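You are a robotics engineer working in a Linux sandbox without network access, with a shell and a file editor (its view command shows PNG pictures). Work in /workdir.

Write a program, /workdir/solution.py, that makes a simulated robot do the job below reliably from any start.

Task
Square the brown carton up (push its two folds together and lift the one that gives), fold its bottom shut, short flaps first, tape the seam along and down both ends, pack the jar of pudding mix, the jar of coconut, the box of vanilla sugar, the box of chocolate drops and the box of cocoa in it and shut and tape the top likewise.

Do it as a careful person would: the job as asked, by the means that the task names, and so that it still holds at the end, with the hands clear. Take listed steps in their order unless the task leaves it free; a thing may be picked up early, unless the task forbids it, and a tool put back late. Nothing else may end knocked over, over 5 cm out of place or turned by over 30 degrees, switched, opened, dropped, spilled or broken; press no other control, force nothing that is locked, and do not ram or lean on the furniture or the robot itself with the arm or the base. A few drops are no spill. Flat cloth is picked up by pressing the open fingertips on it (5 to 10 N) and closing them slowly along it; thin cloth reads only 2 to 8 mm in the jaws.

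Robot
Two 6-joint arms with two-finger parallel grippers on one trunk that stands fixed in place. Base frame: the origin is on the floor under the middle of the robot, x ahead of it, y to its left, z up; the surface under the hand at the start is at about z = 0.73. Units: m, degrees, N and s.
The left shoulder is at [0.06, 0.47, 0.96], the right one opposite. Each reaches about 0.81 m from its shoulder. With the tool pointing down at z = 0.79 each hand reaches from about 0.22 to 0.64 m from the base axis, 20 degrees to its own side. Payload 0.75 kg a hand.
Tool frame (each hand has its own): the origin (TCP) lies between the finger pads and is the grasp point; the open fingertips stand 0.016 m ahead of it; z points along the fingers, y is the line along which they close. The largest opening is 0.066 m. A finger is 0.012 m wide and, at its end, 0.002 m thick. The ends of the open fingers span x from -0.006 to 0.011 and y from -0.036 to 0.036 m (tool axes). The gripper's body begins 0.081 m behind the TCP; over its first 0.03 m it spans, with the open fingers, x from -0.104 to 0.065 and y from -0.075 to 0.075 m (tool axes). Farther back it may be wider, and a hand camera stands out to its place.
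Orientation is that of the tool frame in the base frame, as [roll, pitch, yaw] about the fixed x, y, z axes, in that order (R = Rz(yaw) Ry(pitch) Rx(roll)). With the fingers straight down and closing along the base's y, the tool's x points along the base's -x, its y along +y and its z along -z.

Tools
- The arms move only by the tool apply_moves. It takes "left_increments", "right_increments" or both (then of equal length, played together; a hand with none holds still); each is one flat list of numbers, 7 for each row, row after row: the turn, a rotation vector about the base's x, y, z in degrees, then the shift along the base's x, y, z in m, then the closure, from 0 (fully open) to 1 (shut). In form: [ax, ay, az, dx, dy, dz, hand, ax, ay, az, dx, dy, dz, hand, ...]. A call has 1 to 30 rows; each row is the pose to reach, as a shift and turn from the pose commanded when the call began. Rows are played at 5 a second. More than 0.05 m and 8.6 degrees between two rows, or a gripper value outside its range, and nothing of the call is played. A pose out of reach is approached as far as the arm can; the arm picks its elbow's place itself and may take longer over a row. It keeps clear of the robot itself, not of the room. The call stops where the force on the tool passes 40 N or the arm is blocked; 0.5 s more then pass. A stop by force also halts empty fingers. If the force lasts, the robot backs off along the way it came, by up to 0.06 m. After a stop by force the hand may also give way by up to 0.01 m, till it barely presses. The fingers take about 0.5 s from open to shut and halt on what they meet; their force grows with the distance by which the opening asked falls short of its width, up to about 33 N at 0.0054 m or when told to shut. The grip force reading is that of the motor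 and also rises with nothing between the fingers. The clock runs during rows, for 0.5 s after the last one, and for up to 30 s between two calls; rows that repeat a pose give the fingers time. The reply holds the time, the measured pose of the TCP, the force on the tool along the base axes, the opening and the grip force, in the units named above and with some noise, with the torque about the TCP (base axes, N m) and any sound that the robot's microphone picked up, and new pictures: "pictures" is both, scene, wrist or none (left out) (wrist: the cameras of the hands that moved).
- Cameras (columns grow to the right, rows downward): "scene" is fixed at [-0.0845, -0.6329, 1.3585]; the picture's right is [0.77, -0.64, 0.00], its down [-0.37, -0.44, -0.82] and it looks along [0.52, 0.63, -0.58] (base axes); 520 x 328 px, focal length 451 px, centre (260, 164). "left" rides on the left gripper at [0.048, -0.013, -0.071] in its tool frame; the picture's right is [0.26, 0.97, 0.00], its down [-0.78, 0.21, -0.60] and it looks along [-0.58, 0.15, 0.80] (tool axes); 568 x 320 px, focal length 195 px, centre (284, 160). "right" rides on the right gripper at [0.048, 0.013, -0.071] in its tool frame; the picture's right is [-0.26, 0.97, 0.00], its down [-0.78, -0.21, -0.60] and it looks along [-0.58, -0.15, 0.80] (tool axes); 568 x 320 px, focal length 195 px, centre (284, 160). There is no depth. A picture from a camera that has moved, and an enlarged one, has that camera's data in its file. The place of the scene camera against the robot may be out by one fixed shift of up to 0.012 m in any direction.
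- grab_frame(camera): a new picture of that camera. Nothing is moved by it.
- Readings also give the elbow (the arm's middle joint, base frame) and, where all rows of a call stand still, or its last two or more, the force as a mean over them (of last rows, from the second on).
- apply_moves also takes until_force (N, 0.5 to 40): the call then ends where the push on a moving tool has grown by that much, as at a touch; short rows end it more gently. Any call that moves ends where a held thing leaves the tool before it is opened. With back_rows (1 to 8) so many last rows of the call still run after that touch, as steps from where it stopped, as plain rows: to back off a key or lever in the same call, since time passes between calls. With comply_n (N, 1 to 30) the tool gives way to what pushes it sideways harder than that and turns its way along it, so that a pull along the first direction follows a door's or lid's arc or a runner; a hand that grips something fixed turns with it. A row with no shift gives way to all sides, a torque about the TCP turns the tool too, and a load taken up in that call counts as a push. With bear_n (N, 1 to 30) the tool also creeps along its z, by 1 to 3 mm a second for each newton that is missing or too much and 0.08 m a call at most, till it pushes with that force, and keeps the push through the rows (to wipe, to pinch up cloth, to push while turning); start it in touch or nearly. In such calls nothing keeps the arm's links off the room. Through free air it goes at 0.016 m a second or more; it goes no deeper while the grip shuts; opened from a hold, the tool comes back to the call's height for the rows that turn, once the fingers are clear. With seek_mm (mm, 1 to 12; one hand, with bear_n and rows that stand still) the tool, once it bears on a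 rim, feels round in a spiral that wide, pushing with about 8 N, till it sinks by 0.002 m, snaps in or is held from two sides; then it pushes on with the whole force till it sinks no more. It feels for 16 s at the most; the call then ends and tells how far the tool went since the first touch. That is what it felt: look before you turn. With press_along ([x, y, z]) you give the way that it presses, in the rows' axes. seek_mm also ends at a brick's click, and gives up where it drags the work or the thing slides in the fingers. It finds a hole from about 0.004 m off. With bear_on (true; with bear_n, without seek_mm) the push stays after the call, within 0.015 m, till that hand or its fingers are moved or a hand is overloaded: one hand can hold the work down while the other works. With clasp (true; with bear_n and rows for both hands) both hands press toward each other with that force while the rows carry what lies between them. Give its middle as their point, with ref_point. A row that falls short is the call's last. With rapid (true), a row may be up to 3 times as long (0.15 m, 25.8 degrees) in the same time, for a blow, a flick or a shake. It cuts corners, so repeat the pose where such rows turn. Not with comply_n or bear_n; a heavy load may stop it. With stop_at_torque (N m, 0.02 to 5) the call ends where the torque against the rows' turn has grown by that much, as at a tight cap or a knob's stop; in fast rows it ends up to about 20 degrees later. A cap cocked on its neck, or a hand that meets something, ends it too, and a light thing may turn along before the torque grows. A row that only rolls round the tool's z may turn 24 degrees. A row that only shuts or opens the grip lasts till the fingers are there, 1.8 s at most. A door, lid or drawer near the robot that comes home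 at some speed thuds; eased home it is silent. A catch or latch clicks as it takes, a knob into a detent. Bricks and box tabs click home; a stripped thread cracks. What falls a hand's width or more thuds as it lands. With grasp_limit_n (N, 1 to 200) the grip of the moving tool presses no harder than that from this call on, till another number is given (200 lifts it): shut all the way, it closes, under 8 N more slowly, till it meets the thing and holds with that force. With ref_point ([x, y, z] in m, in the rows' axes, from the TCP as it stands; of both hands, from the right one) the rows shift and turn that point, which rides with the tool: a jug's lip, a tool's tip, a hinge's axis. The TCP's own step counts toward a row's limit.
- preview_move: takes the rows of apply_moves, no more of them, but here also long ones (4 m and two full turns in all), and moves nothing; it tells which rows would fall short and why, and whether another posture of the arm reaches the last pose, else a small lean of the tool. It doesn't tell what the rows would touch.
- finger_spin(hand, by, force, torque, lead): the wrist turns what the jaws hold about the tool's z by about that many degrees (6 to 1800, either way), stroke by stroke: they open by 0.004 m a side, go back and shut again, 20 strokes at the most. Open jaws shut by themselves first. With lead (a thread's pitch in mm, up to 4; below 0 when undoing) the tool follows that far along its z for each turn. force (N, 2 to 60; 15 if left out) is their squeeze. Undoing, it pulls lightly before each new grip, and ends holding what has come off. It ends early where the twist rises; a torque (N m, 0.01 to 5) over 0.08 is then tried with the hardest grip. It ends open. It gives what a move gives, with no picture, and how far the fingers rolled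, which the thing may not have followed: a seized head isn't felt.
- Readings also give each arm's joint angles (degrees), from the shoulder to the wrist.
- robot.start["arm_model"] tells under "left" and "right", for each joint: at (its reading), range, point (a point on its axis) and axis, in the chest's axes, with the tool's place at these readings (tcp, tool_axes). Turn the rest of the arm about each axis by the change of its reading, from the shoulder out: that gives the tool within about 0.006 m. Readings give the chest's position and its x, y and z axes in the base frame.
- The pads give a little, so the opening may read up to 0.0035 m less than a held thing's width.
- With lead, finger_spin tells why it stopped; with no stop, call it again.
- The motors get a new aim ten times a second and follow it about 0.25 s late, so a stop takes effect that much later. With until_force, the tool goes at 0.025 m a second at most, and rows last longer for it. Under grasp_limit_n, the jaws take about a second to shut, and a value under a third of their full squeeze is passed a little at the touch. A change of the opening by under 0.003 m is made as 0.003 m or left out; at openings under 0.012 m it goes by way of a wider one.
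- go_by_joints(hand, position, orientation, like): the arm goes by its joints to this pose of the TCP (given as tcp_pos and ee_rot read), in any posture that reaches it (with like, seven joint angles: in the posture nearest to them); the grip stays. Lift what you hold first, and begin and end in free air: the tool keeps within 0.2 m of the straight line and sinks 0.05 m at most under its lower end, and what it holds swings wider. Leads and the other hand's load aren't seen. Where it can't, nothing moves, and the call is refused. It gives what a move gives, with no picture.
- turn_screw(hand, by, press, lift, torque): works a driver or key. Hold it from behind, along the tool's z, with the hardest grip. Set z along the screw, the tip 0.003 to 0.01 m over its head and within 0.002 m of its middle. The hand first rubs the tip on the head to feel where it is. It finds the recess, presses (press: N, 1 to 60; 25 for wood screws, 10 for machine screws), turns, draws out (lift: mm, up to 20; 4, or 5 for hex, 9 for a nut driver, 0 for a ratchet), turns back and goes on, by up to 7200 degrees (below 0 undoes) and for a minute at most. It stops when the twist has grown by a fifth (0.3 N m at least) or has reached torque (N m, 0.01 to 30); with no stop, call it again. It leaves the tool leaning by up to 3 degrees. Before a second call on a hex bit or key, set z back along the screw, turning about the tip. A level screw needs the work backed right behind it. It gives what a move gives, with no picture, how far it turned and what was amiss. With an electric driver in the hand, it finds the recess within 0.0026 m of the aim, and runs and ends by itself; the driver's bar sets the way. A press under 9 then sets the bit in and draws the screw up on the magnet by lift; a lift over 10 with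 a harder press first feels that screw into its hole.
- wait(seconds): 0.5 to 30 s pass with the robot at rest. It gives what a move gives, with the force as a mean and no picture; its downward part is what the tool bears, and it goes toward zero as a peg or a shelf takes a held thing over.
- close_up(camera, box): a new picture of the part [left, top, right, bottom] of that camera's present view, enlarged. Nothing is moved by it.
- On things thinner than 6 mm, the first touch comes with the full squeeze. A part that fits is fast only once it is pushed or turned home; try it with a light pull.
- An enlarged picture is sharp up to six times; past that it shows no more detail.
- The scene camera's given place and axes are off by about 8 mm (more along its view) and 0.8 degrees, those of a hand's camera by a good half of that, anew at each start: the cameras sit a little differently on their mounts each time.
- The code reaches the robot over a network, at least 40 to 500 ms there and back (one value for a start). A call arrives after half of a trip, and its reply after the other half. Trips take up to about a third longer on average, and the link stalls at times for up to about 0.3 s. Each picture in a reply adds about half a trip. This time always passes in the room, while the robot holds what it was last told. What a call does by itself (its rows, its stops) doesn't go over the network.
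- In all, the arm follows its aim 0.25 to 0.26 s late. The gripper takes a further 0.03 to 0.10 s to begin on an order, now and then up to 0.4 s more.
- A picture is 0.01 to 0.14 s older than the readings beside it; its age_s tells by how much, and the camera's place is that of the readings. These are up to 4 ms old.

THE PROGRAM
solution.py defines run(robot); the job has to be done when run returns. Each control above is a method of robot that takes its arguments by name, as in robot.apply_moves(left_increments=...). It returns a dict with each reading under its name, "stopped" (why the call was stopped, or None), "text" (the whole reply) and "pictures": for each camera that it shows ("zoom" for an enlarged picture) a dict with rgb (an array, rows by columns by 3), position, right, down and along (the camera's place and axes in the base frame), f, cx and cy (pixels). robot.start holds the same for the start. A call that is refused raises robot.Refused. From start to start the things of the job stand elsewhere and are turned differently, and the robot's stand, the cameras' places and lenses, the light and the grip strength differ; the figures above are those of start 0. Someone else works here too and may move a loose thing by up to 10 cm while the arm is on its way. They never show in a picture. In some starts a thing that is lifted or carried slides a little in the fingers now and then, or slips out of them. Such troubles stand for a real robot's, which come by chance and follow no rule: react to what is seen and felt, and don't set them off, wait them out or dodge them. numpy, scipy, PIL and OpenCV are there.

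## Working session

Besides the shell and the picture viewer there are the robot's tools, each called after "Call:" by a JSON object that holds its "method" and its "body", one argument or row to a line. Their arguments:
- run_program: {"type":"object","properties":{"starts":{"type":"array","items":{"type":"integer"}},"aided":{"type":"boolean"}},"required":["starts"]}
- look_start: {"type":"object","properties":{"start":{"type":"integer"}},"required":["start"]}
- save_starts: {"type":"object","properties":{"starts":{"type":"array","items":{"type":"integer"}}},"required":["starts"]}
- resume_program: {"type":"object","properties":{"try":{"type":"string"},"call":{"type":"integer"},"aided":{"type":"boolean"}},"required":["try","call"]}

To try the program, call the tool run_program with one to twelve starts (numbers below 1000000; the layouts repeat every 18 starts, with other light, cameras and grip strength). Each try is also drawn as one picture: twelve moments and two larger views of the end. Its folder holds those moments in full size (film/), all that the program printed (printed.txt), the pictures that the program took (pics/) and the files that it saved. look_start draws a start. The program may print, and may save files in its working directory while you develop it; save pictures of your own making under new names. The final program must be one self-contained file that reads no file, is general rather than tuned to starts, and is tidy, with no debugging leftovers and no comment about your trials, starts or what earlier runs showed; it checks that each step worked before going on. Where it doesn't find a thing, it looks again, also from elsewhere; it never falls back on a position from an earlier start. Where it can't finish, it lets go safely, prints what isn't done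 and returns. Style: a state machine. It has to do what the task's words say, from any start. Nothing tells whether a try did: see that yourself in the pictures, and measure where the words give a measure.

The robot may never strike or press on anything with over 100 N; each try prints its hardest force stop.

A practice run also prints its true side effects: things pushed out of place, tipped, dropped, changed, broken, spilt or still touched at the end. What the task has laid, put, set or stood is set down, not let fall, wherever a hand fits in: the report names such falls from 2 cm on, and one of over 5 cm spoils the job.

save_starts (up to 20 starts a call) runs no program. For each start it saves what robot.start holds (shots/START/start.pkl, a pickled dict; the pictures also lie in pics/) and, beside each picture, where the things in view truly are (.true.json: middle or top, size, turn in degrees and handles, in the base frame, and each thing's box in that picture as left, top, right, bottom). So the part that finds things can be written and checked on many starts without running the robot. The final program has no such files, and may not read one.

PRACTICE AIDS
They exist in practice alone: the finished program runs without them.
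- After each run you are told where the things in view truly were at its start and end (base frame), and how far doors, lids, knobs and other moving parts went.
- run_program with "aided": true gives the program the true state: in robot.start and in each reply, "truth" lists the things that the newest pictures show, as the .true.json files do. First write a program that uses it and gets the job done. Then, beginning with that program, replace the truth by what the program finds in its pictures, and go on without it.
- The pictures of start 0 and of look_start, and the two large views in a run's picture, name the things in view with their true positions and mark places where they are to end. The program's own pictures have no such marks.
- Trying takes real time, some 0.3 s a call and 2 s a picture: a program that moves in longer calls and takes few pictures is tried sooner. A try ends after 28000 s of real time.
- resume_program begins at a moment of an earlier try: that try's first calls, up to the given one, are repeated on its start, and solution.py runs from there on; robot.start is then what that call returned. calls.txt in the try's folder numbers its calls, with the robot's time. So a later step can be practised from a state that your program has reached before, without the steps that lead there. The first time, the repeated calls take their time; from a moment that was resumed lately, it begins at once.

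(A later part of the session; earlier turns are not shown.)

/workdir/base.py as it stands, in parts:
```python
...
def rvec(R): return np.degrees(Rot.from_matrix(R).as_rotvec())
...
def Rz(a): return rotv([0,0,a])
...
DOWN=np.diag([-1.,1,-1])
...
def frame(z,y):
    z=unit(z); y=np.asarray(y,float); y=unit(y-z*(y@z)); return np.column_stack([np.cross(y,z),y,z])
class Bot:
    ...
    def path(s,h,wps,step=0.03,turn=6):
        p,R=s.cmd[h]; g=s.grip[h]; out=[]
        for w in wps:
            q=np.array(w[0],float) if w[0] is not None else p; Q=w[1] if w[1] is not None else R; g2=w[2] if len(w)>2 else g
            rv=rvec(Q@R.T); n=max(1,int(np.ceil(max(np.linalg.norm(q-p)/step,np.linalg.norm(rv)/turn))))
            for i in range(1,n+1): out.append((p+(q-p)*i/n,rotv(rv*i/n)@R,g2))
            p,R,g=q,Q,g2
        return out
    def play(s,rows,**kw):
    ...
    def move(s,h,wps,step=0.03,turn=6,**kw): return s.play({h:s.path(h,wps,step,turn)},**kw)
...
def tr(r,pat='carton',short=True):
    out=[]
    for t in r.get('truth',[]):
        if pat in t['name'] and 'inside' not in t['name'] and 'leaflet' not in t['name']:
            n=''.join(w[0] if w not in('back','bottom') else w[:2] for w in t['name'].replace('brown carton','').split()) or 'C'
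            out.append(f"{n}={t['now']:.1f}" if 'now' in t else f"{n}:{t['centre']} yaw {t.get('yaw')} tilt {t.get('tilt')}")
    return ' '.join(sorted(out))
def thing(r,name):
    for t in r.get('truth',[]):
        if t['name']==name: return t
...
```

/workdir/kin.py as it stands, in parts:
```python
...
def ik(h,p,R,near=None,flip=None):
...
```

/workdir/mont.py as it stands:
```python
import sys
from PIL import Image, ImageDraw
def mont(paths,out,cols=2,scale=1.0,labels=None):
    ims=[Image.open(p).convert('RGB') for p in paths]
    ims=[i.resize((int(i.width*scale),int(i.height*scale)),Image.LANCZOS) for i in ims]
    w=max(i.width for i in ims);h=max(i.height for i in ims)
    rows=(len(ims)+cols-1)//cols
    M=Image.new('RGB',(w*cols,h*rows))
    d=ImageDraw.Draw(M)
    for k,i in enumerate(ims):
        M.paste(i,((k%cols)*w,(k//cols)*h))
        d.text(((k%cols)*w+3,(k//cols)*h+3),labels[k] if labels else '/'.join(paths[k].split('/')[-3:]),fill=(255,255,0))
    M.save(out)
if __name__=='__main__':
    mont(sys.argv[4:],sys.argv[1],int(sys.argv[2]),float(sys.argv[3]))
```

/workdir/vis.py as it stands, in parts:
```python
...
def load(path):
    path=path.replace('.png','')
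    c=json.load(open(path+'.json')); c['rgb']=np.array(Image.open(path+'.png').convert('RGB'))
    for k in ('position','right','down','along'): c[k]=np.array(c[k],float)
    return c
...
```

```bash
cd /workdir; ls; cat base.py; cat solution.py
```

```text
__pycache__
base.py
kin.py
last.sh
mont.py
pics
runs
shots
solution.py
start0
view
vis.py
import numpy as np, json, pickle
from scipy.spatial.transform import Rotation as Rot
np.set_printoptions(precision=4,suppress=True,linewidth=200)
def rotv(v): return Rot.from_rotvec(np.radians(np.asarray(v,float))).as_matrix()
def rvec(R): return np.degrees(Rot.from_matrix(R).as_rotvec())
def rpy(a): return Rot.from_euler('xyz',a,degrees=True).as_matrix()
def Rz(a): return rotv([0,0,a])
def Ry(a): return rotv([0,a,0])
def Rx(a): return rotv([a,0,0])
DOWN=np.diag([-1.,1,-1])
def unit(v): v=np.asarray(v,float); return v/np.linalg.norm(v)
def frame(z,y):
    z=unit(z); y=np.asarray(y,float); y=unit(y-z*(y@z)); return np.column_stack([np.cross(y,z),y,z])
class Bot:
    def __init__(s,robot):
        s.r=robot; s.last=robot.start; s.cmd={}; s.grip={'left':0.,'right':0.}; s.log=[]
        for h in ('left','right'): s.cmd[h]=s.pose(h)
    def pose(s,h): return np.array(s.last[h+'_tcp_pos'],float),rpy(s.last[h+'_ee_rot'])
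    def take(s,r):
        s.last={**s.last,**r}; return r
    def path(s,h,wps,step=0.03,turn=6):
        p,R=s.cmd[h]; g=s.grip[h]; out=[]
        for w in wps:
            q=np.array(w[0],float) if w[0] is not None else p; Q=w[1] if w[1] is not None else R; g2=w[2] if len(w)>2 else g
            rv=rvec(Q@R.T); n=max(1,int(np.ceil(max(np.linalg.norm(q-p)/step,np.linalg.norm(rv)/turn))))
            for i in range(1,n+1): out.append((p+(q-p)*i/n,rotv(rv*i/n)@R,g2))
            p,R,g=q,Q,g2
        return out
    def play(s,rows,**kw):
        n=max(len(v) for v in rows.values())
        rows={h:v+[v[-1]]*(n-len(v)) for h,v in rows.items()}
        pics=kw.pop('pictures','none')
        for a in range(0,n,30):
            args={}
            for h,v in rows.items():
                p0,R0=s.cmd[h]
                args[h+'_increments']=[float(x) for p,R,g in v[a:a+30] for x in (*rvec(R@R0.T),*(p-p0),g)]
            r=s.take(s.r.apply_moves(**args,pictures=pics if a+30>=n else 'none',**kw))
            for h,v in rows.items():
                p,R,g=v[a:a+30][-1]; s.cmd[h]=(p,R); s.grip[h]=g
            if r['stopped']:
                print('STOP',r['stopped'])
                for h in rows: s.cmd[h]=s.pose(h)
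                break
        return r
    def move(s,h,wps,step=0.03,turn=6,**kw): return s.play({h:s.path(h,wps,step,turn)},**kw)
    def show(s,h,tag=''):
        p,R=s.pose(h); c,C=s.cmd[h]
        print(tag,h,'t',s.last['clock'],'p',p,'err',p-c,np.round(rvec(R@C.T),1),'F',s.last[h+'_wrist_force'],'op',s.last[h+'_opening'],'q',s.last[h+'_joint angles'])
def tr(r,pat='carton',short=True):
    out=[]
    for t in r.get('truth',[]):
        if pat in t['name'] and 'inside' not in t['name'] and 'leaflet' not in t['name']:
            n=''.join(w[0] if w not in('back','bottom') else w[:2] for w in t['name'].replace('brown carton','').split()) or 'C'
            out.append(f"{n}={t['now']:.1f}" if 'now' in t else f"{n}:{t['centre']} yaw {t.get('yaw')} tilt {t.get('tilt')}")
    return ' '.join(sorted(out))
def thing(r,name):
    for t in r.get('truth',[]):
        if t['name']==name: return t
CAM={'left':np.array([0.048,-0.013,-0.071]),'right':np.array([0.048,0.013,-0.071])}
def zoom(robot,cam,pic,P,half):
    d=np.asarray(P)-pic['position']; z=d@pic['along']; u=pic['cx']+pic['f']*(d@pic['right'])/z; v=pic['cy']+pic['f']*(d@pic['down'])/z
    h=half*pic['f']/z; H,W=pic['rgb'].shape[:2]
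    box=[int(max(0,u-h*1.6)),int(max(0,v-h)),int(min(W,u+h*1.6)),int(min(H,v+h))]
    try: return robot.close_up(camera=cam,box=box)
    except robot.Refused as e: print(e)
def aim(h,tgt,yaw,el,dist):
    a=Rz(yaw)@np.array([np.cos(np.radians(el)),0,-np.sin(np.radians(el))])
    R=Rz(yaw)@Ry(-(90-el)+15)@DOWN
    return tgt-a*dist-R@CAM[h],R
import sys; sys.path.insert(0,'/workdir')
from kin import *
def run(robot):
    b=Bot(robot); r=robot.start
    def tip(p,R): return (p-R@[0.002,0,0.016],R,1)
    for bl,br,hl,hr in ((16,16,0,0),(0,5,0,0),(0,30,0,0.0),(35,5,0,0)):
        t=thing(r,'brown carton inside'); G=Rz(t['yaw']+90); u,v,z=G.T
        C=np.array([*t['top'][:2],0.73])+0.045*u
        RL=frame(-v*np.sin(np.radians(bl))-z*np.cos(np.radians(bl)),v)
        RR=frame(v*np.sin(np.radians(br))-z*np.cos(np.radians(br)),v)
        pl=C+v*0.126+z*(hl-0.001); pr=C-v*0.276+z*(hr-0.001)
        b.play({'left':b.path('left',[tip(pl+z*0.06,RL)]),'right':b.path('right',[tip(pr+z*0.06,RR)])})
        b.play({'left':b.path('left',[tip(pl,RL),tip(pl-v*0.024,RL)],0.005),'right':b.path('right',[tip(pr,RR)],0.01)})
        for d in np.arange(0.026,0.06,0.003):
            r=b.play({'right':b.path('right',[tip(pr+v*d,RR)],0.004)})
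            if r['stopped'] or np.linalg.norm(r['left_wrist_force'])>33 or np.linalg.norm(r['right_wrist_force'])>28: break
        print('variant',bl,br,hr,round(d,3),b.last['left_tcp_pos'],b.last['right_tcp_pos'],b.last['left_wrist_force'],b.last['right_wrist_force'])
        for e,h,st in ((0.002,0.03,0.004),(0.032,0.032,0.04)):
            r=b.play({'right':b.path('right',[tip(pr+v*(d+e)+z*h,RR)],st)},pictures='both'); print(b.last['left_wrist_force'],b.last['right_wrist_force'],b.last['right_tcp_pos'][2],tr(r)[:42],tr(r).split('lw=')[-1][:4])
            if r['stopped']: break
        w=thing(r,'brown carton left wall') or thing(r,'brown carton back wall')
        if 5<w['now']<175: break
        b.move('right',[tip(pr+v*0.015,RR)],0.01)
        b.play({'left':b.path('left',[tip(pl+z*0.005,RL),tip(pl+z*0.06,RL)],0.02),'right':b.path('right',[tip(pr,RR),tip(pr+z*0.06,RR)],0.02)})
        r=robot.grab_frame(camera='scene')
```

View /workdir/start0/pics/000_scene.png

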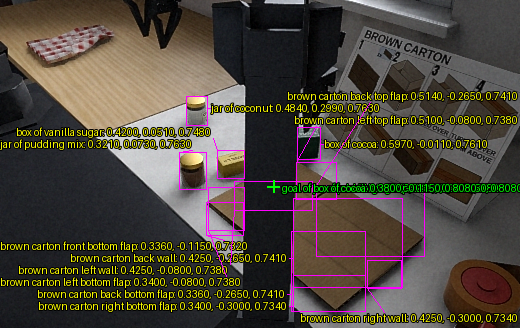

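```bash
cd /workdir; ls runs; cat kin.py vis.py; cat shots/2/*.true.json 2>/dev/null | head -5; ls shots/2 shots/2/*
```

```text
002_start6
003_start8
004_start10
005_start4
006_start4
007_start4
008_start4
009_start4
010_start16
011_start16
012_start16
013_start16
014_start2
015_start2
016_start16
from base import *
LU,OFF,LF,LT=0.305941,11.3099,0.3,0.1997
LIM=np.array([[-175,175],[-104,70],[2,178],[-175,175],[-105,126],[-175,175]],float)
SG={'left':-1,'right':1}
SH={'left':np.array([0.06,0.47,0.96]),'right':np.array([0.06,-0.47,0.96])}
T0=np.array([[0,0,1],[0,1,0],[-1,0,0]],float)   # tool axes in the last link's axes
def fk(h,q,full=False):
    s=SG[h]; R=Rz(s*q[0]); e=SH[h]+R@Ry(q[1]+OFF)@[0,0,LU]
    R=R@Ry(q[1]+q[2]-90); w=e+R@[LF,0,0]
    R=R@Rx(s*q[3])@Ry(q[4])@Rx(s*q[5]); p=w+R@[LT,0,0]
    return (p,R@T0,e,w) if full else (p,R@T0)
def ik(h,p,R,near=None,flip=None):
    s=SG[h]; w=np.asarray(p)-R[:,2]*LT-SH[h]; r=np.hypot(w[0],w[1]); d=np.linalg.norm(w)
    if d>LU+LF-1e-4: return None
    hd=np.degrees(np.arctan2(w[1],w[0]))
    a=np.degrees(np.arccos((LU**2+d*d-LF**2)/(2*LU*d))); b=np.degrees(np.arccos((LU**2+LF**2-d*d)/(2*LU*LF)))
    q2=np.degrees(np.arctan2(r,w[2]))-a-OFF; q3=180-b+OFF
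    M=(Rz(hd)@Ry(q2+q3-90)).T@R@T0.T
    q5=np.degrees(np.arccos(np.clip(M[0,0],-1,1))); q4=np.degrees(np.arctan2(M[1,0],-M[2,0])); q6=np.degrees(np.arctan2(M[0,1],M[0,2]))
    wrap=lambda a:(a+180)%360-180
    c=[np.array([s*hd,q2,q3,s*q4,q5,s*q6]),np.array([s*hd,q2,q3,wrap(s*q4+180),-q5,wrap(s*q6+180)])]
    if flip is not None: return c[flip]
    if near is None: return min(c,key=lambda q:abs(q[3]))
    for q in c: q[[3,5]]=near[[3,5]]+wrap(q[[3,5]]-near[[3,5]])
    return min(c,key=lambda q:np.abs(q-near).sum())
def margin(q): return -99 if q is None else float(min((q-LIM[:,0]).min(),(LIM[:,1]-q).min()))
def q6(r,h): q=r[h+'_joint angles']; return np.array([q[0],q[1],*q[3:]])
import numpy as np, json, cv2
from PIL import Image, ImageDraw
def load(path):
    path=path.replace('.png','')
    c=json.load(open(path+'.json')); c['rgb']=np.array(Image.open(path+'.png').convert('RGB'))
    for k in ('position','right','down','along'): c[k]=np.array(c[k],float)
    return c
def proj(c,P):
    d=np.asarray(P,float)-c['position']; z=d@c['along']
    return np.stack([c['cx']+c['f']*(d@c['right'])/z,c['cy']+c['f']*(d@c['down'])/z],-1)
def ray(c,u,v): 
    d=c['along']+c['right']*(u-c['cx'])/c['f']+c['down']*(v-c['cy'])/c['f']; return d/np.linalg.norm(d)
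def hit(c,u,v,z):
    d=ray(c,u,v); return c['position']+d*(z-c['position'][2])/d[2]
def ortho(c,o,ex,ey,xr,yr,res=0.0005,grid=0.01,gain=1.0):
    xs=np.arange(xr[0],xr[1],res); ys=np.arange(yr[1],yr[0],-res)
    X,Y=np.meshgrid(xs,ys); P=np.asarray(o)+X[...,None]*np.asarray(ex)+Y[...,None]*np.asarray(ey)
    uv=proj(c,P).astype(np.float32)-0.5
    im=cv2.remap(c['rgb'],uv[...,0],uv[...,1],cv2.INTER_CUBIC)
    im=Image.fromarray(np.clip(im*gain,0,255).astype(np.uint8)); d=ImageDraw.Draw(im,'RGBA')
    if grid:
        for x in np.arange(np.ceil(xr[0]/grid),xr[1]/grid)*grid:
            u=(x-xr[0])/res; m=round(x/grid)%5==0; d.line([u,0,u,im.height],fill=(0,255,255,110 if m else 40))
            if m: d.text((u+2,2),'%.0f'%(x*1000),fill=(255,255,0))
        for y in np.arange(np.ceil(yr[0]/grid),yr[1]/grid)*grid:
            v=(yr[1]-y)/res; m=round(y/grid)%5==0; d.line([0,v,im.width,v],fill=(0,255,255,110 if m else 40))
            if m: d.text((2,v+2),'%.0f'%(y*1000),fill=(255,255,0))
    return im
shots/2/start.pkl

shots/2:
pics
start.pkl

shots/2/pics:
000_left.json
000_left.png
000_left.true.json
000_right.json
000_right.png
000_right.true.json
000_scene.json
000_scene.png
000_scene.true.json
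```

```bash
cd /workdir; python3 - <<'E'
import json
for s in (2,):
    d=json.load(open(f'shots/{s}/pics/000_scene.true.json'))
    print(type(d))
    L=d if isinstance(d,list) else d.get('things',d)
    for t in L: print(t)
E
python3 mont.py view/m.png 3 1 shots/{1,2,3,4,5,6}/pics/000_scene.png; ls pics
```

```text
<class 'dict'>
{'name': 'jar of pudding mix', 'centre': [0.364, 0.154, 0.763], 'size': [0.054, 0.054, 0.066], 'yaw': 10.0, 'tilt': 0, 'foot_top_z': [0.73, 0.796]}
{'name': 'brown carton inside', 'top': [0.43, -0.065, 0.808], 'size': [0.208, 0.138], 'yaw': -90.0}
{'name': 'jar of coconut', 'centre': [0.508, 0.354, 0.763], 'size': [0.054, 0.054, 0.066], 'yaw': 98.0, 'tilt': 0, 'foot_top_z': [0.73, 0.796], 'box': [155, 219, 177, 241]}
{'name': 'box of vanilla sugar', 'centre': [0.673, 0.207, 0.748], 'size': [0.07, 0.04, 0.036], 'yaw': -110.0, 'tilt': 0, 'foot_top_z': [0.73, 0.766], 'box': [163, 152, 189, 173]}
{'name': 'box of chocolate drops', 'centre': [0.559, 0.189, 0.749], 'size': [0.08, 0.045, 0.038], 'yaw': 48.0, 'tilt': 0, 'foot_top_z': [0.73, 0.768], 'box': [188, 177, 216, 196]}
{'name': 'box of cocoa', 'centre': [0.37, 0.32, 0.761], 'size': [0.052, 0.045, 0.062], 'yaw': -13.0, 'tilt': 0, 'foot_top_z': [0.73, 0.792], 'box': [190, 247, 214, 273]}
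{'name': 'brown carton front bottom flap', 'centre': [0.386, -0.065, 0.732], 'handles': [[0.356, -0.029, 0.732]], 'moves': 'turns', 'axis': [0.0, 1.0, 0.0], 'pivot': [0.424, -0.065, 0.732], 'now': 0.0, 'shut_open': [90.0, 0.0], 'box': [280, 165, 334, 211]}
{'name': 'brown carton left bottom flap', 'centre': [0.39, -0.03, 0.738], 'handles': [[0.36, -0.054, 0.739]], 'moves': 'turns', 'axis': [0.0, -1.0, 0.03], 'pivot': [0.428, -0.03, 0.738], 'now': 0.0, 'shut_open': [90.0, 0.0], 'box': [276, 165, 316, 210]}
{'name': 'brown carton back bottom flap', 'centre': [0.386, -0.215, 0.741], 'handles': [[0.356, -0.251, 0.741]], 'moves': 'turns', 'axis': [0.0, -1.0, 0.0], 'pivot': [0.424, -0.215, 0.741], 'now': 0.0, 'shut_open': [90.0, 0.0], 'box': [303, 138, 369, 182]}
{'name': 'brown carton left wall', 'centre': [0.475, -0.03, 0.738], 'moves': 'turns', 'axis': [-1.0, 0.0, 0.0], 'pivot': [0.475, -0.105, 0.739], 'now': 2.0, 'shut_open': [90.0, 0.0], 'box': [246, 143, 302, 190]}
{'name': 'brown carton back wall', 'centre': [0.475, -0.215, 0.741], 'moves': 'turns', 'axis': [-1.0, 0.0, 0.0], 'pivot': [0.475, -0.325, 0.739], 'now': 178.0, 'shut_open': [90.0, 0.0], 'box': [282, 105, 338, 165]}
{'name': 'brown carton left top flap', 'centre': [0.56, -0.03, 0.738], 'handles': [[0.59, -0.03, 0.738]], 'moves': 'turns', 'axis': [0.0, 1.0, -0.03], 'pivot': [0.522, -0.03, 0.738], 'now': 0.0, 'shut_open': [90.0, 0.0], 'box': [233, 127, 282, 169]}
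{'name': 'brown carton front top flap', 'centre': [0.564, -0.065, 0.732], 'handles': [[0.594, -0.065, 0.732]], 'moves': 'turns', 'axis': [0.0, -1.0, 0.0], 'pivot': [0.526, -0.065, 0.732], 'now': 0.0, 'shut_open': [90.0, 0.0], 'box': [232, 126, 282, 167]}
{'name': 'brown carton back top flap', 'centre': [0.564, -0.215, 0.741], 'handles': [[0.594, -0.215, 0.741]], 'moves': 'turns', 'axis': [0.0, 1.0, 0.0], 'pivot': [0.526, -0.215, 0.741], 'now': 0.0, 'shut_open': [90.0, 0.0], 'box': [269, 90, 332, 141]}
```

View /workdir/view/m.png

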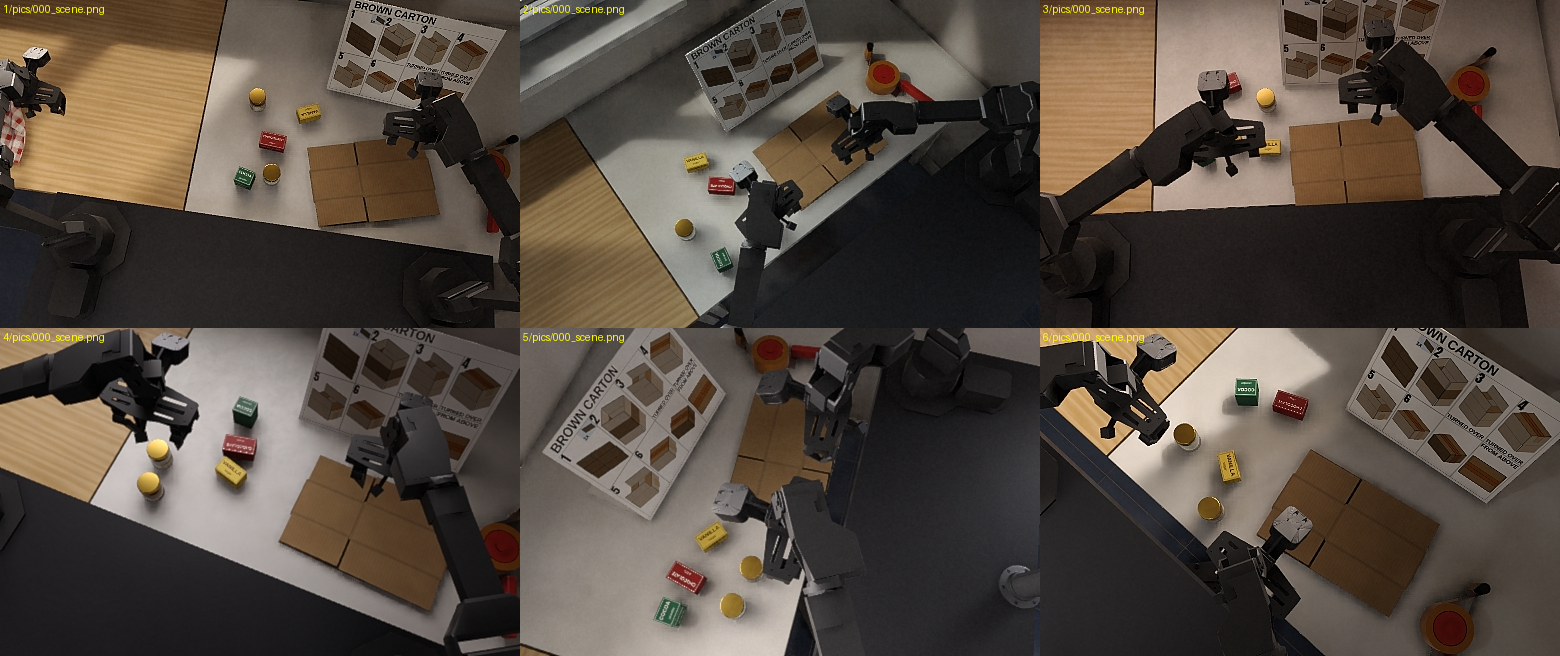

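```bash
cd /workdir; cat > solution.py <<'E'
import sys; sys.path.insert(0,'/workdir')
from kin import *
def run(robot):
    b=Bot(robot); r=robot.start
    def tip(p,R): return (p-R@[0.002,0,0.016],R,1)
    t=thing(r,'brown carton inside'); G=Rz(t['yaw']+90); u,v,z=G.T
    C=np.array([*t['top'][:2],0.73])+0.045*u
    s=lambda a:np.sin(np.radians(a)); c=lambda a:np.cos(np.radians(a))
    P=lambda a,bb,h:C+u*a+v*bb+z*h
    def st(tag):
        r=robot.grab_frame(camera='scene'); print(tag,tr(r),b.last['left_wrist_force'],b.last['right_wrist_force'],b.last['right_tcp_pos'])
    RL=frame(-v*s(25)-z*c(25),v)
    RR=frame(u*s(20)-z*c(20),u)
    print(ik('right',*tip(P(-0.14,-0.16,0),RR)[:2]),ik('left',*tip(P(0,0.04,0),RL)[:2]))
    b.play({'left':b.path('left',[tip(P(0,0.04,0.08),RL)]),'right':b.path('right',[tip(P(-0.14,-0.16,0.08),RR)])})
    b.play({'left':b.path('left',[tip(P(0,0.04,-0.006),RL)],0.01),'right':b.path('right',[tip(P(-0.14,-0.16,0.003),RR)],0.01)})
    st('down')
    b.move('right',[tip(P(-0.118,-0.16,0.003),RR)],0.004); st('touch')
    for a in (10,20,30):
        b.move('right',[tip(P(-0.0505-0.067*c(a),-0.16,0.003+0.075*s(a)),RR)],0.004); st('arc %d'%a)
    for x in (-0.09,-0.075,-0.06,-0.045,-0.03):
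        b.move('right',[tip(P(x,-0.16,0.035),RR)],0.005); st('push %.3f'%x)
        b.move('right',[tip(P(-0.125,-0.16,0.03),RR)],0.01); st('   released')
    robot.wait(seconds=10); st('10 s')
E
```

```text
(no output)
```

Call:
{"method": "run_program", "body": {
  "starts": [2],
  "aided": true
}}

```text
start 2: the program ran to its end; ended at 51 s after 33 calls; force stops 0; side effects: none; picture: runs/017_start2/film.png
truly, at the start (base frame, m): jar of pudding mix middle [0.364, 0.154, 0.763], turned 10.0 degrees; brown carton inside top [0.43, -0.065, 0.808], turned -90.0 degrees; jar of coconut middle [0.508, 0.354, 0.763], turned 98.0 degrees; box of vanilla sugar middle [0.673, 0.207, 0.748], turned -110.0 degrees; box of chocolate drops middle [0.559, 0.189, 0.749], turned 48.0 degrees; box of cocoa middle [0.37, 0.32, 0.761], turned -13.0 degrees; brown carton front bottom flap middle [0.386, -0.065, 0.732], turned to 0.0 degrees (shut 90.0, open 0.0); brown carton left bottom flap middle [0.39, -0.03, 0.738], turned to 0.0 degrees (shut 90.0, open 0.0); brown carton back bottom flap middle [0.386, -0.215, 0.741], turned to 0.0 degrees (shut 90.0, open 0.0); brown carton left wall middle [0.475, -0.03, 0.738], turned to 2.0 degrees (shut 90.0, open 0.0); brown carton back wall middle [0.475, -0.215, 0.741], turned to 178.0 degrees (shut 90.0, open 0.0); brown carton left top flap middle [0.56, -0.03, 0.738], turned to 0.0 degrees (shut 90.0, open 0.0); brown carton front top flap middle [0.564, -0.065, 0.732], turned to 0.0 degrees (shut 90.0, open 0.0); brown carton back top flap middle [0.564, -0.215, 0.741], turned to 0.0 degrees (shut 90.0, open 0.0)
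truly, at the end (base frame, m): jar of pudding mix middle [0.364, 0.154, 0.763], turned 10.0 degrees; brown carton inside top [0.43, -0.065, 0.808], turned -90.0 degrees; jar of coconut middle [0.508, 0.354, 0.763], turned 98.0 degrees; box of vanilla sugar middle [0.673, 0.207, 0.748], turned -110.0 degrees; box of chocolate drops middle [0.559, 0.189, 0.749], turned 48.0 degrees; box of cocoa middle [0.37, 0.32, 0.761], turned -13.0 degrees; brown carton left wall middle [0.475, -0.03, 0.738], turned to 2.0 degrees (shut 90.0, open 0.0); brown carton back bottom flap middle [0.386, -0.215, 0.741], turned to 0.0 degrees (shut 90.0, open 0.0); brown carton left top flap middle [0.56, -0.03, 0.738], turned to 0.0 degrees (shut 90.0, open 0.0); brown carton left bottom flap middle [0.39, -0.03, 0.738], turned to 0.0 degrees (shut 90.0, open 0.0); brown carton front top flap middle [0.564, -0.065, 0.732], turned to 0.0 degrees (shut 90.0, open 0.0); brown carton front bottom flap middle [0.386, -0.065, 0.732], turned to 0.0 degrees (shut 90.0, open 0.0); brown carton back wall middle [0.475, -0.215, 0.741], turned to 178.0 degrees (shut 90.0, open 0.0); brown carton back top flap middle [0.564, -0.215, 0.741], turned to 0.0 degrees (shut 90.0, open 0.0); red tape gun middle [0.504, -0.481, 0.759], turned 10.0 degrees; carton leaflet middle [0.804, -0.14, 0.863], turned -90.0 degrees
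truly, parts that move: brown carton front bottom flap turns from 90 (shut) to 0 (open) degrees: 0 at the start, 0 to 0 on the way, 0 at the end; brown carton left bottom flap turns from 90 (shut) to 0 (open) degrees: 0 at the start, 0 to 0 on the way, 0 at the end; brown carton back bottom flap turns from 90 (shut) to 0 (open) degrees: 0 at the start, 0 to 0 on the way, 0 at the end; brown carton left wall turns from 90 (shut) to 0 (open) degrees: 2 at the start, 2 to 2 on the way, 2 at the end; brown carton back wall turns from 90 (shut) to 0 (open) degrees: 178 at the start, 178 to 178 on the way, 178 at the end; brown carton left top flap turns from 90 (shut) to 0 (open) degrees: 0 at the start, 0 to 0 on the way, 0 at the end; brown carton front top flap turns from 90 (shut) to 0 (open) degrees: 0 at the start, 0 to 0 on the way, 0 at the end; brown carton back top flap turns from 90 (shut) to 0 (open) degrees: 0 at the start, 0 to 0 on the way, 0 at the end
[  50.3721   26.0576  128.3017  -51.4423   19.6862 -171.6376] [44.0816 65.9345 43.9543 21.9782 54.2116 33.6187]
down babof=0.0 batf=0.0 baw=178.0 fbof=0.0 ftf=0.0 lbof=0.0 ltf=0.0 lw=2.0 [-13.8, 12.8, 5.0] [-4.1, -4.1, 4.1] [0.3297, -0.2277, 0.7862]
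touch babof=0.0 batf=0.0 baw=178.0 fbof=0.0 ftf=0.0 lbof=0.0 ltf=0.0 lw=2.0 [-11.6, 10.9, 5.0] [-7.9, -8.9, 4.2] [0.3477, -0.2308, 0.7845]
arc 10 babof=0.0 batf=0.0 baw=178.0 fbof=0.0 ftf=0.0 lbof=0.0 ltf=0.0 lw=2.0 [-10.1, 8.9, 4.0] [0.2, -1.7, -8.5] [0.3459, -0.2346, 0.7843]
arc 20 babof=0.0 batf=0.0 baw=178.0 fbof=0.0 ftf=0.0 lbof=0.0 ltf=0.0 lw=2.0 [-8.7, 9.1, 3.8] [-1.8, -1.9, -10.2] [0.3488, -0.2346, 0.7955]
arc 30 babof=0.0 batf=0.0 baw=178.0 fbof=0.0 ftf=0.0 lbof=0.0 ltf=0.0 lw=2.0 [-7.7, 7.4, 3.2] [-1.7, -0.8, -9.5] [0.3548, -0.2339, 0.8077]
push -0.090 babof=0.0 batf=0.0 baw=178.0 fbof=0.0 ftf=0.0 lbof=0.0 ltf=0.0 lw=2.0 [-7.2, 6.5, 3.2] [-9.0, -7.4, 3.8] [0.375, -0.232, 0.8147]
   released babof=0.0 batf=0.0 baw=178.0 fbof=0.0 ftf=0.0 lbof=0.0 ltf=0.0 lw=2.0 [-7.5, 7.2, 3.6] [9.2, 9.6, -7.5] [0.342, -0.2329, 0.8009]
push -0.075 babof=0.0 batf=0.0 baw=178.0 fbof=0.0 ftf=0.0 lbof=0.0 ltf=0.0 lw=2.0 [-5.1, 5.3, 3.2] [-9.4, -8.5, 2.4] [0.3913, -0.2307, 0.8157]
   released babof=0.0 batf=0.0 baw=178.0 fbof=0.0 ftf=0.0 lbof=0.0 ltf=0.0 lw=2.0 [-4.7, 4.9, 3.1] [8.3, 9.3, -5.5] [0.3423, -0.2324, 0.8006]
push -0.060 babof=0.0 batf=0.0 baw=178.0 fbof=0.0 ftf=0.0 lbof=0.0 ltf=0.0 lw=2.0 [-5.4, 4.7, 3.7] [-10.1, -8.3, 0.7] [0.4054, -0.2297, 0.8158]
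   released babof=0.0 batf=0.0 baw=178.0 fbof=0.0 ftf=0.0 lbof=0.0 ltf=0.0 lw=2.0 [-4.1, 4.3, 2.9] [8.8, 9.3, -7.2] [0.344, -0.2321, 0.8007]
push -0.045 babof=0.0 batf=0.0 baw=178.0 fbof=0.0 ftf=0.0 lbof=0.0 ltf=0.0 lw=2.0 [-3.3, 3.0, 2.1] [-10.6, -8.4, 3.4] [0.4208, -0.23, 0.8142]
   released babof=0.0 batf=0.0 baw=178.0 fbof=0.0 ftf=0.0 lbof=0.0 ltf=0.0 lw=2.0 [-3.1, 2.8, 2.1] [9.6, 10.1, -6.7] [0.3438, -0.2334, 0.802]
push -0.030 babof=0.0 batf=0.0 baw=178.0 fbof=0.0 ftf=0.0 lbof=0.0 ltf=0.0 lw=2.0 [-2.7, 3.0, 1.8] [-10.9, -8.4, 1.2] [0.4349, -0.229, 0.8144]
   released babof=0.0 batf=0.0 baw=178.0 fbof=0.0 ftf=0.0 lbof=0.0 ltf=0.0 lw=2.0 [-2.7, 2.0, 1.7] [9.1, 9.2, -6.2] [0.3433, -0.2324, 0.8014]
10 s babof=0.0 batf=0.0 baw=178.0 fbof=0.0 ftf=0.0 lbof=0.0 ltf=0.0 lw=2.0 [-2.7, 2.0, 1.7] [9.1, 9.2, -6.2] [0.3433, -0.2324, 0.8014]
```

View /workdir/runs/017_start2/film.png

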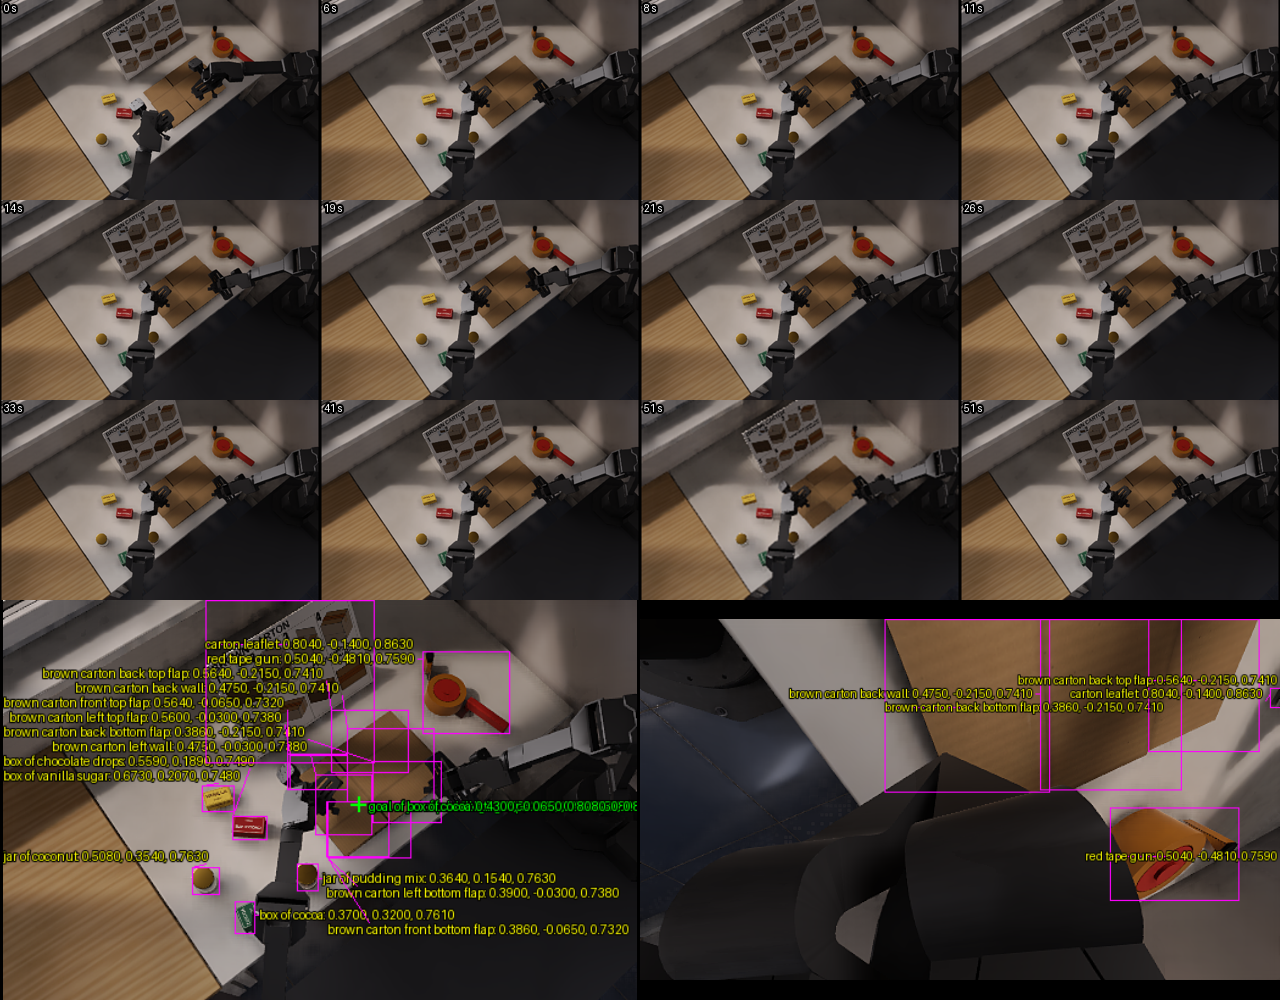

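```bash
cd /workdir; head -c 2500 runs/017_start2/calls.txt; ls runs/017_start2 runs/017_start2/film
```

```text
1 3.8 s apply_moves
2 5.6 s apply_moves
3 5.7 s grab_frame
4 7.6 s apply_moves
5 7.7 s grab_frame
6 9.2 s apply_moves
7 9.2 s grab_frame
8 10.7 s apply_moves
9 10.8 s grab_frame
10 12.3 s apply_moves
11 12.4 s grab_frame
12 13.9 s apply_moves
13 14.0 s grab_frame
14 15.4 s apply_moves
15 15.6 s grab_frame
16 18.4 s apply_moves
17 18.5 s grab_frame
18 20.4 s apply_moves
19 20.5 s grab_frame
20 24.0 s apply_moves
21 24.1 s grab_frame
22 26.2 s apply_moves
23 26.3 s grab_frame
24 30.3 s apply_moves
25 30.4 s grab_frame
26 32.9 s apply_moves
27 33.0 s grab_frame
28 37.7 s apply_moves
29 37.8 s grab_frame
30 40.5 s apply_moves
31 40.6 s grab_frame
32 51.2 s wait
33 51.3 s grab_frame
runs/017_start2:
calls.txt
film
film.png
pics
printed.txt
solution.py

runs/017_start2/film:
00_0s.png
01_6s.png
02_8s.png
03_11s.png
04_14s.png
05_19s.png
06_21s.png
07_26s.png
08_33s.png
09_41s.png
10_51s.png
11_51s.png
```

```bash
cd /workdir; cat > solution.py <<'E'
import sys; sys.path.insert(0,'/workdir')
from kin import *
def run(robot):
    b=Bot(robot); r=robot.start
    s=lambda a:np.sin(np.radians(a)); c=lambda a:np.cos(np.radians(a))
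    def pv(h,wps):
        p0,R0=b.cmd[h]
        rows=[float(x) for p,R in wps for x in (*rvec(R@R0.T),*(p-p0),1)]
        return robot.preview_move(**{h+'_increments':rows})
    u,v,z=np.eye(3)
    RR=frame(u*s(20)-z*c(20),u)
    r=pv('right',[(np.array([0.335,-0.225,0.83]),RR),(np.array([0.335,-0.225,0.748]),RR)])
    print(r.keys()); print(r['text'])
    for x in (0.3,0.26,0.22,0.18,0.14):
        r=pv('right',[(np.array([x,-0.2,1.0]),DOWN),(np.array([x,-0.2,0.748]),DOWN)])
        print(x,r['text'][:400])
E
```

```text
(no output)
```

Call:
{"method": "run_program", "body": {
  "starts": [2]
}}

```text
start 2: the program ran to its end; ended at 1 s after 6 calls; force stops 0; side effects: none; picture: runs/018_start2/film.png
truly, at the start (base frame, m): jar of pudding mix middle [0.364, 0.154, 0.763], turned 10.0 degrees; brown carton inside top [0.43, -0.065, 0.808], turned -90.0 degrees; jar of coconut middle [0.508, 0.354, 0.763], turned 98.0 degrees; box of vanilla sugar middle [0.673, 0.207, 0.748], turned -110.0 degrees; box of chocolate drops middle [0.559, 0.189, 0.749], turned 48.0 degrees; box of cocoa middle [0.37, 0.32, 0.761], turned -13.0 degrees; brown carton front bottom flap middle [0.386, -0.065, 0.732], turned to 0.0 degrees (shut 90.0, open 0.0); brown carton left bottom flap middle [0.39, -0.03, 0.738], turned to 0.0 degrees (shut 90.0, open 0.0); brown carton back bottom flap middle [0.386, -0.215, 0.741], turned to 0.0 degrees (shut 90.0, open 0.0); brown carton left wall middle [0.475, -0.03, 0.738], turned to 2.0 degrees (shut 90.0, open 0.0); brown carton back wall middle [0.475, -0.215, 0.741], turned to 178.0 degrees (shut 90.0, open 0.0); brown carton left top flap middle [0.56, -0.03, 0.738], turned to 0.0 degrees (shut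 90.0, open 0.0); brown carton front top flap middle [0.564, -0.065, 0.732], turned to 0.0 degrees (shut 90.0, open 0.0); brown carton back top flap middle [0.564, -0.215, 0.741], turned to 0.0 degrees (shut 90.0, open 0.0)
truly, at the end (base frame, m): jar of pudding mix middle [0.364, 0.154, 0.763], turned 10.0 degrees; brown carton inside top [0.43, -0.065, 0.808], turned -90.0 degrees; jar of coconut middle [0.508, 0.354, 0.763], turned 98.0 degrees; box of vanilla sugar middle [0.673, 0.207, 0.748], turned -110.0 degrees; box of chocolate drops middle [0.559, 0.189, 0.749], turned 48.0 degrees; box of cocoa middle [0.37, 0.32, 0.761], turned -13.0 degrees; brown carton front bottom flap middle [0.386, -0.065, 0.732], turned to 0.0 degrees (shut 90.0, open 0.0); brown carton left bottom flap middle [0.39, -0.03, 0.738], turned to 0.0 degrees (shut 90.0, open 0.0); brown carton back bottom flap middle [0.386, -0.215, 0.741], turned to 0.0 degrees (shut 90.0, open 0.0); brown carton left wall middle [0.475, -0.03, 0.738], turned to 2.0 degrees (shut 90.0, open 0.0); brown carton back wall middle [0.475, -0.215, 0.741], turned to 178.0 degrees (shut 90.0, open 0.0); brown carton left top flap middle [0.56, -0.03, 0.738], turned to 0.0 degrees (shut 90.0, open 0.0); brown carton front top flap middle [0.564, -0.065, 0.732], turned to 0.0 degrees (shut 90.0, open 0.0); brown carton back top flap middle [0.564, -0.215, 0.741], turned to 0.0 degrees (shut 90.0, open 0.0)
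truly, parts that move: brown carton front bottom flap turns from 90 (shut) to 0 (open) degrees: 0 at the start, 0 to 0 on the way, 0 at the end; brown carton left bottom flap turns from 90 (shut) to 0 (open) degrees: 0 at the start, 0 to 0 on the way, 0 at the end; brown carton back bottom flap turns from 90 (shut) to 0 (open) degrees: 0 at the start, 0 to 0 on the way, 0 at the end; brown carton left wall turns from 90 (shut) to 0 (open) degrees: 2 at the start, 2 to 2 on the way, 2 at the end; brown carton back wall turns from 90 (shut) to 0 (open) degrees: 178 at the start, 178 to 178 on the way, 178 at the end; brown carton left top flap turns from 90 (shut) to 0 (open) degrees: 0 at the start, 0 to 0 on the way, 0 at the end; brown carton front top flap turns from 90 (shut) to 0 (open) degrees: 0 at the start, 0 to 0 on the way, 0 at the end; brown carton back top flap turns from 90 (shut) to 0 (open) degrees: 0 at the start, 0 to 0 on the way, 0 at the end
dict_keys(['stopped', 'text', 'right hand would fall short', 'pictures'])
right hand would fall short: row 2 (row 2: joint 6 at its end (1 is at the shoulder); short by 0.022 m and 1.0 degrees; another posture of the arm reaches the last pose)
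0.3 every row is in reach
0.26 every row is in reach
0.22 right hand would fall short: row 2 (row 2: the arm would meet the robot's body; short by 0.012 m and 0.0 degrees; no clear posture reaches the last pose from here; it does with the tool turned by [0.0, 15.0, 0.0] degrees about the base axes)
0.18 right hand would fall short: row 2 (row 2: the arm would meet the robot's body; short by 0.098 m and 0.0 degrees; no clear posture reaches the last pose from here)
0.14 right hand would fall short: row 2 (row 2: the arm would meet the robot's body; short by 0.099 m and 0.0 degrees; no clear posture reaches the last pose from here)
```

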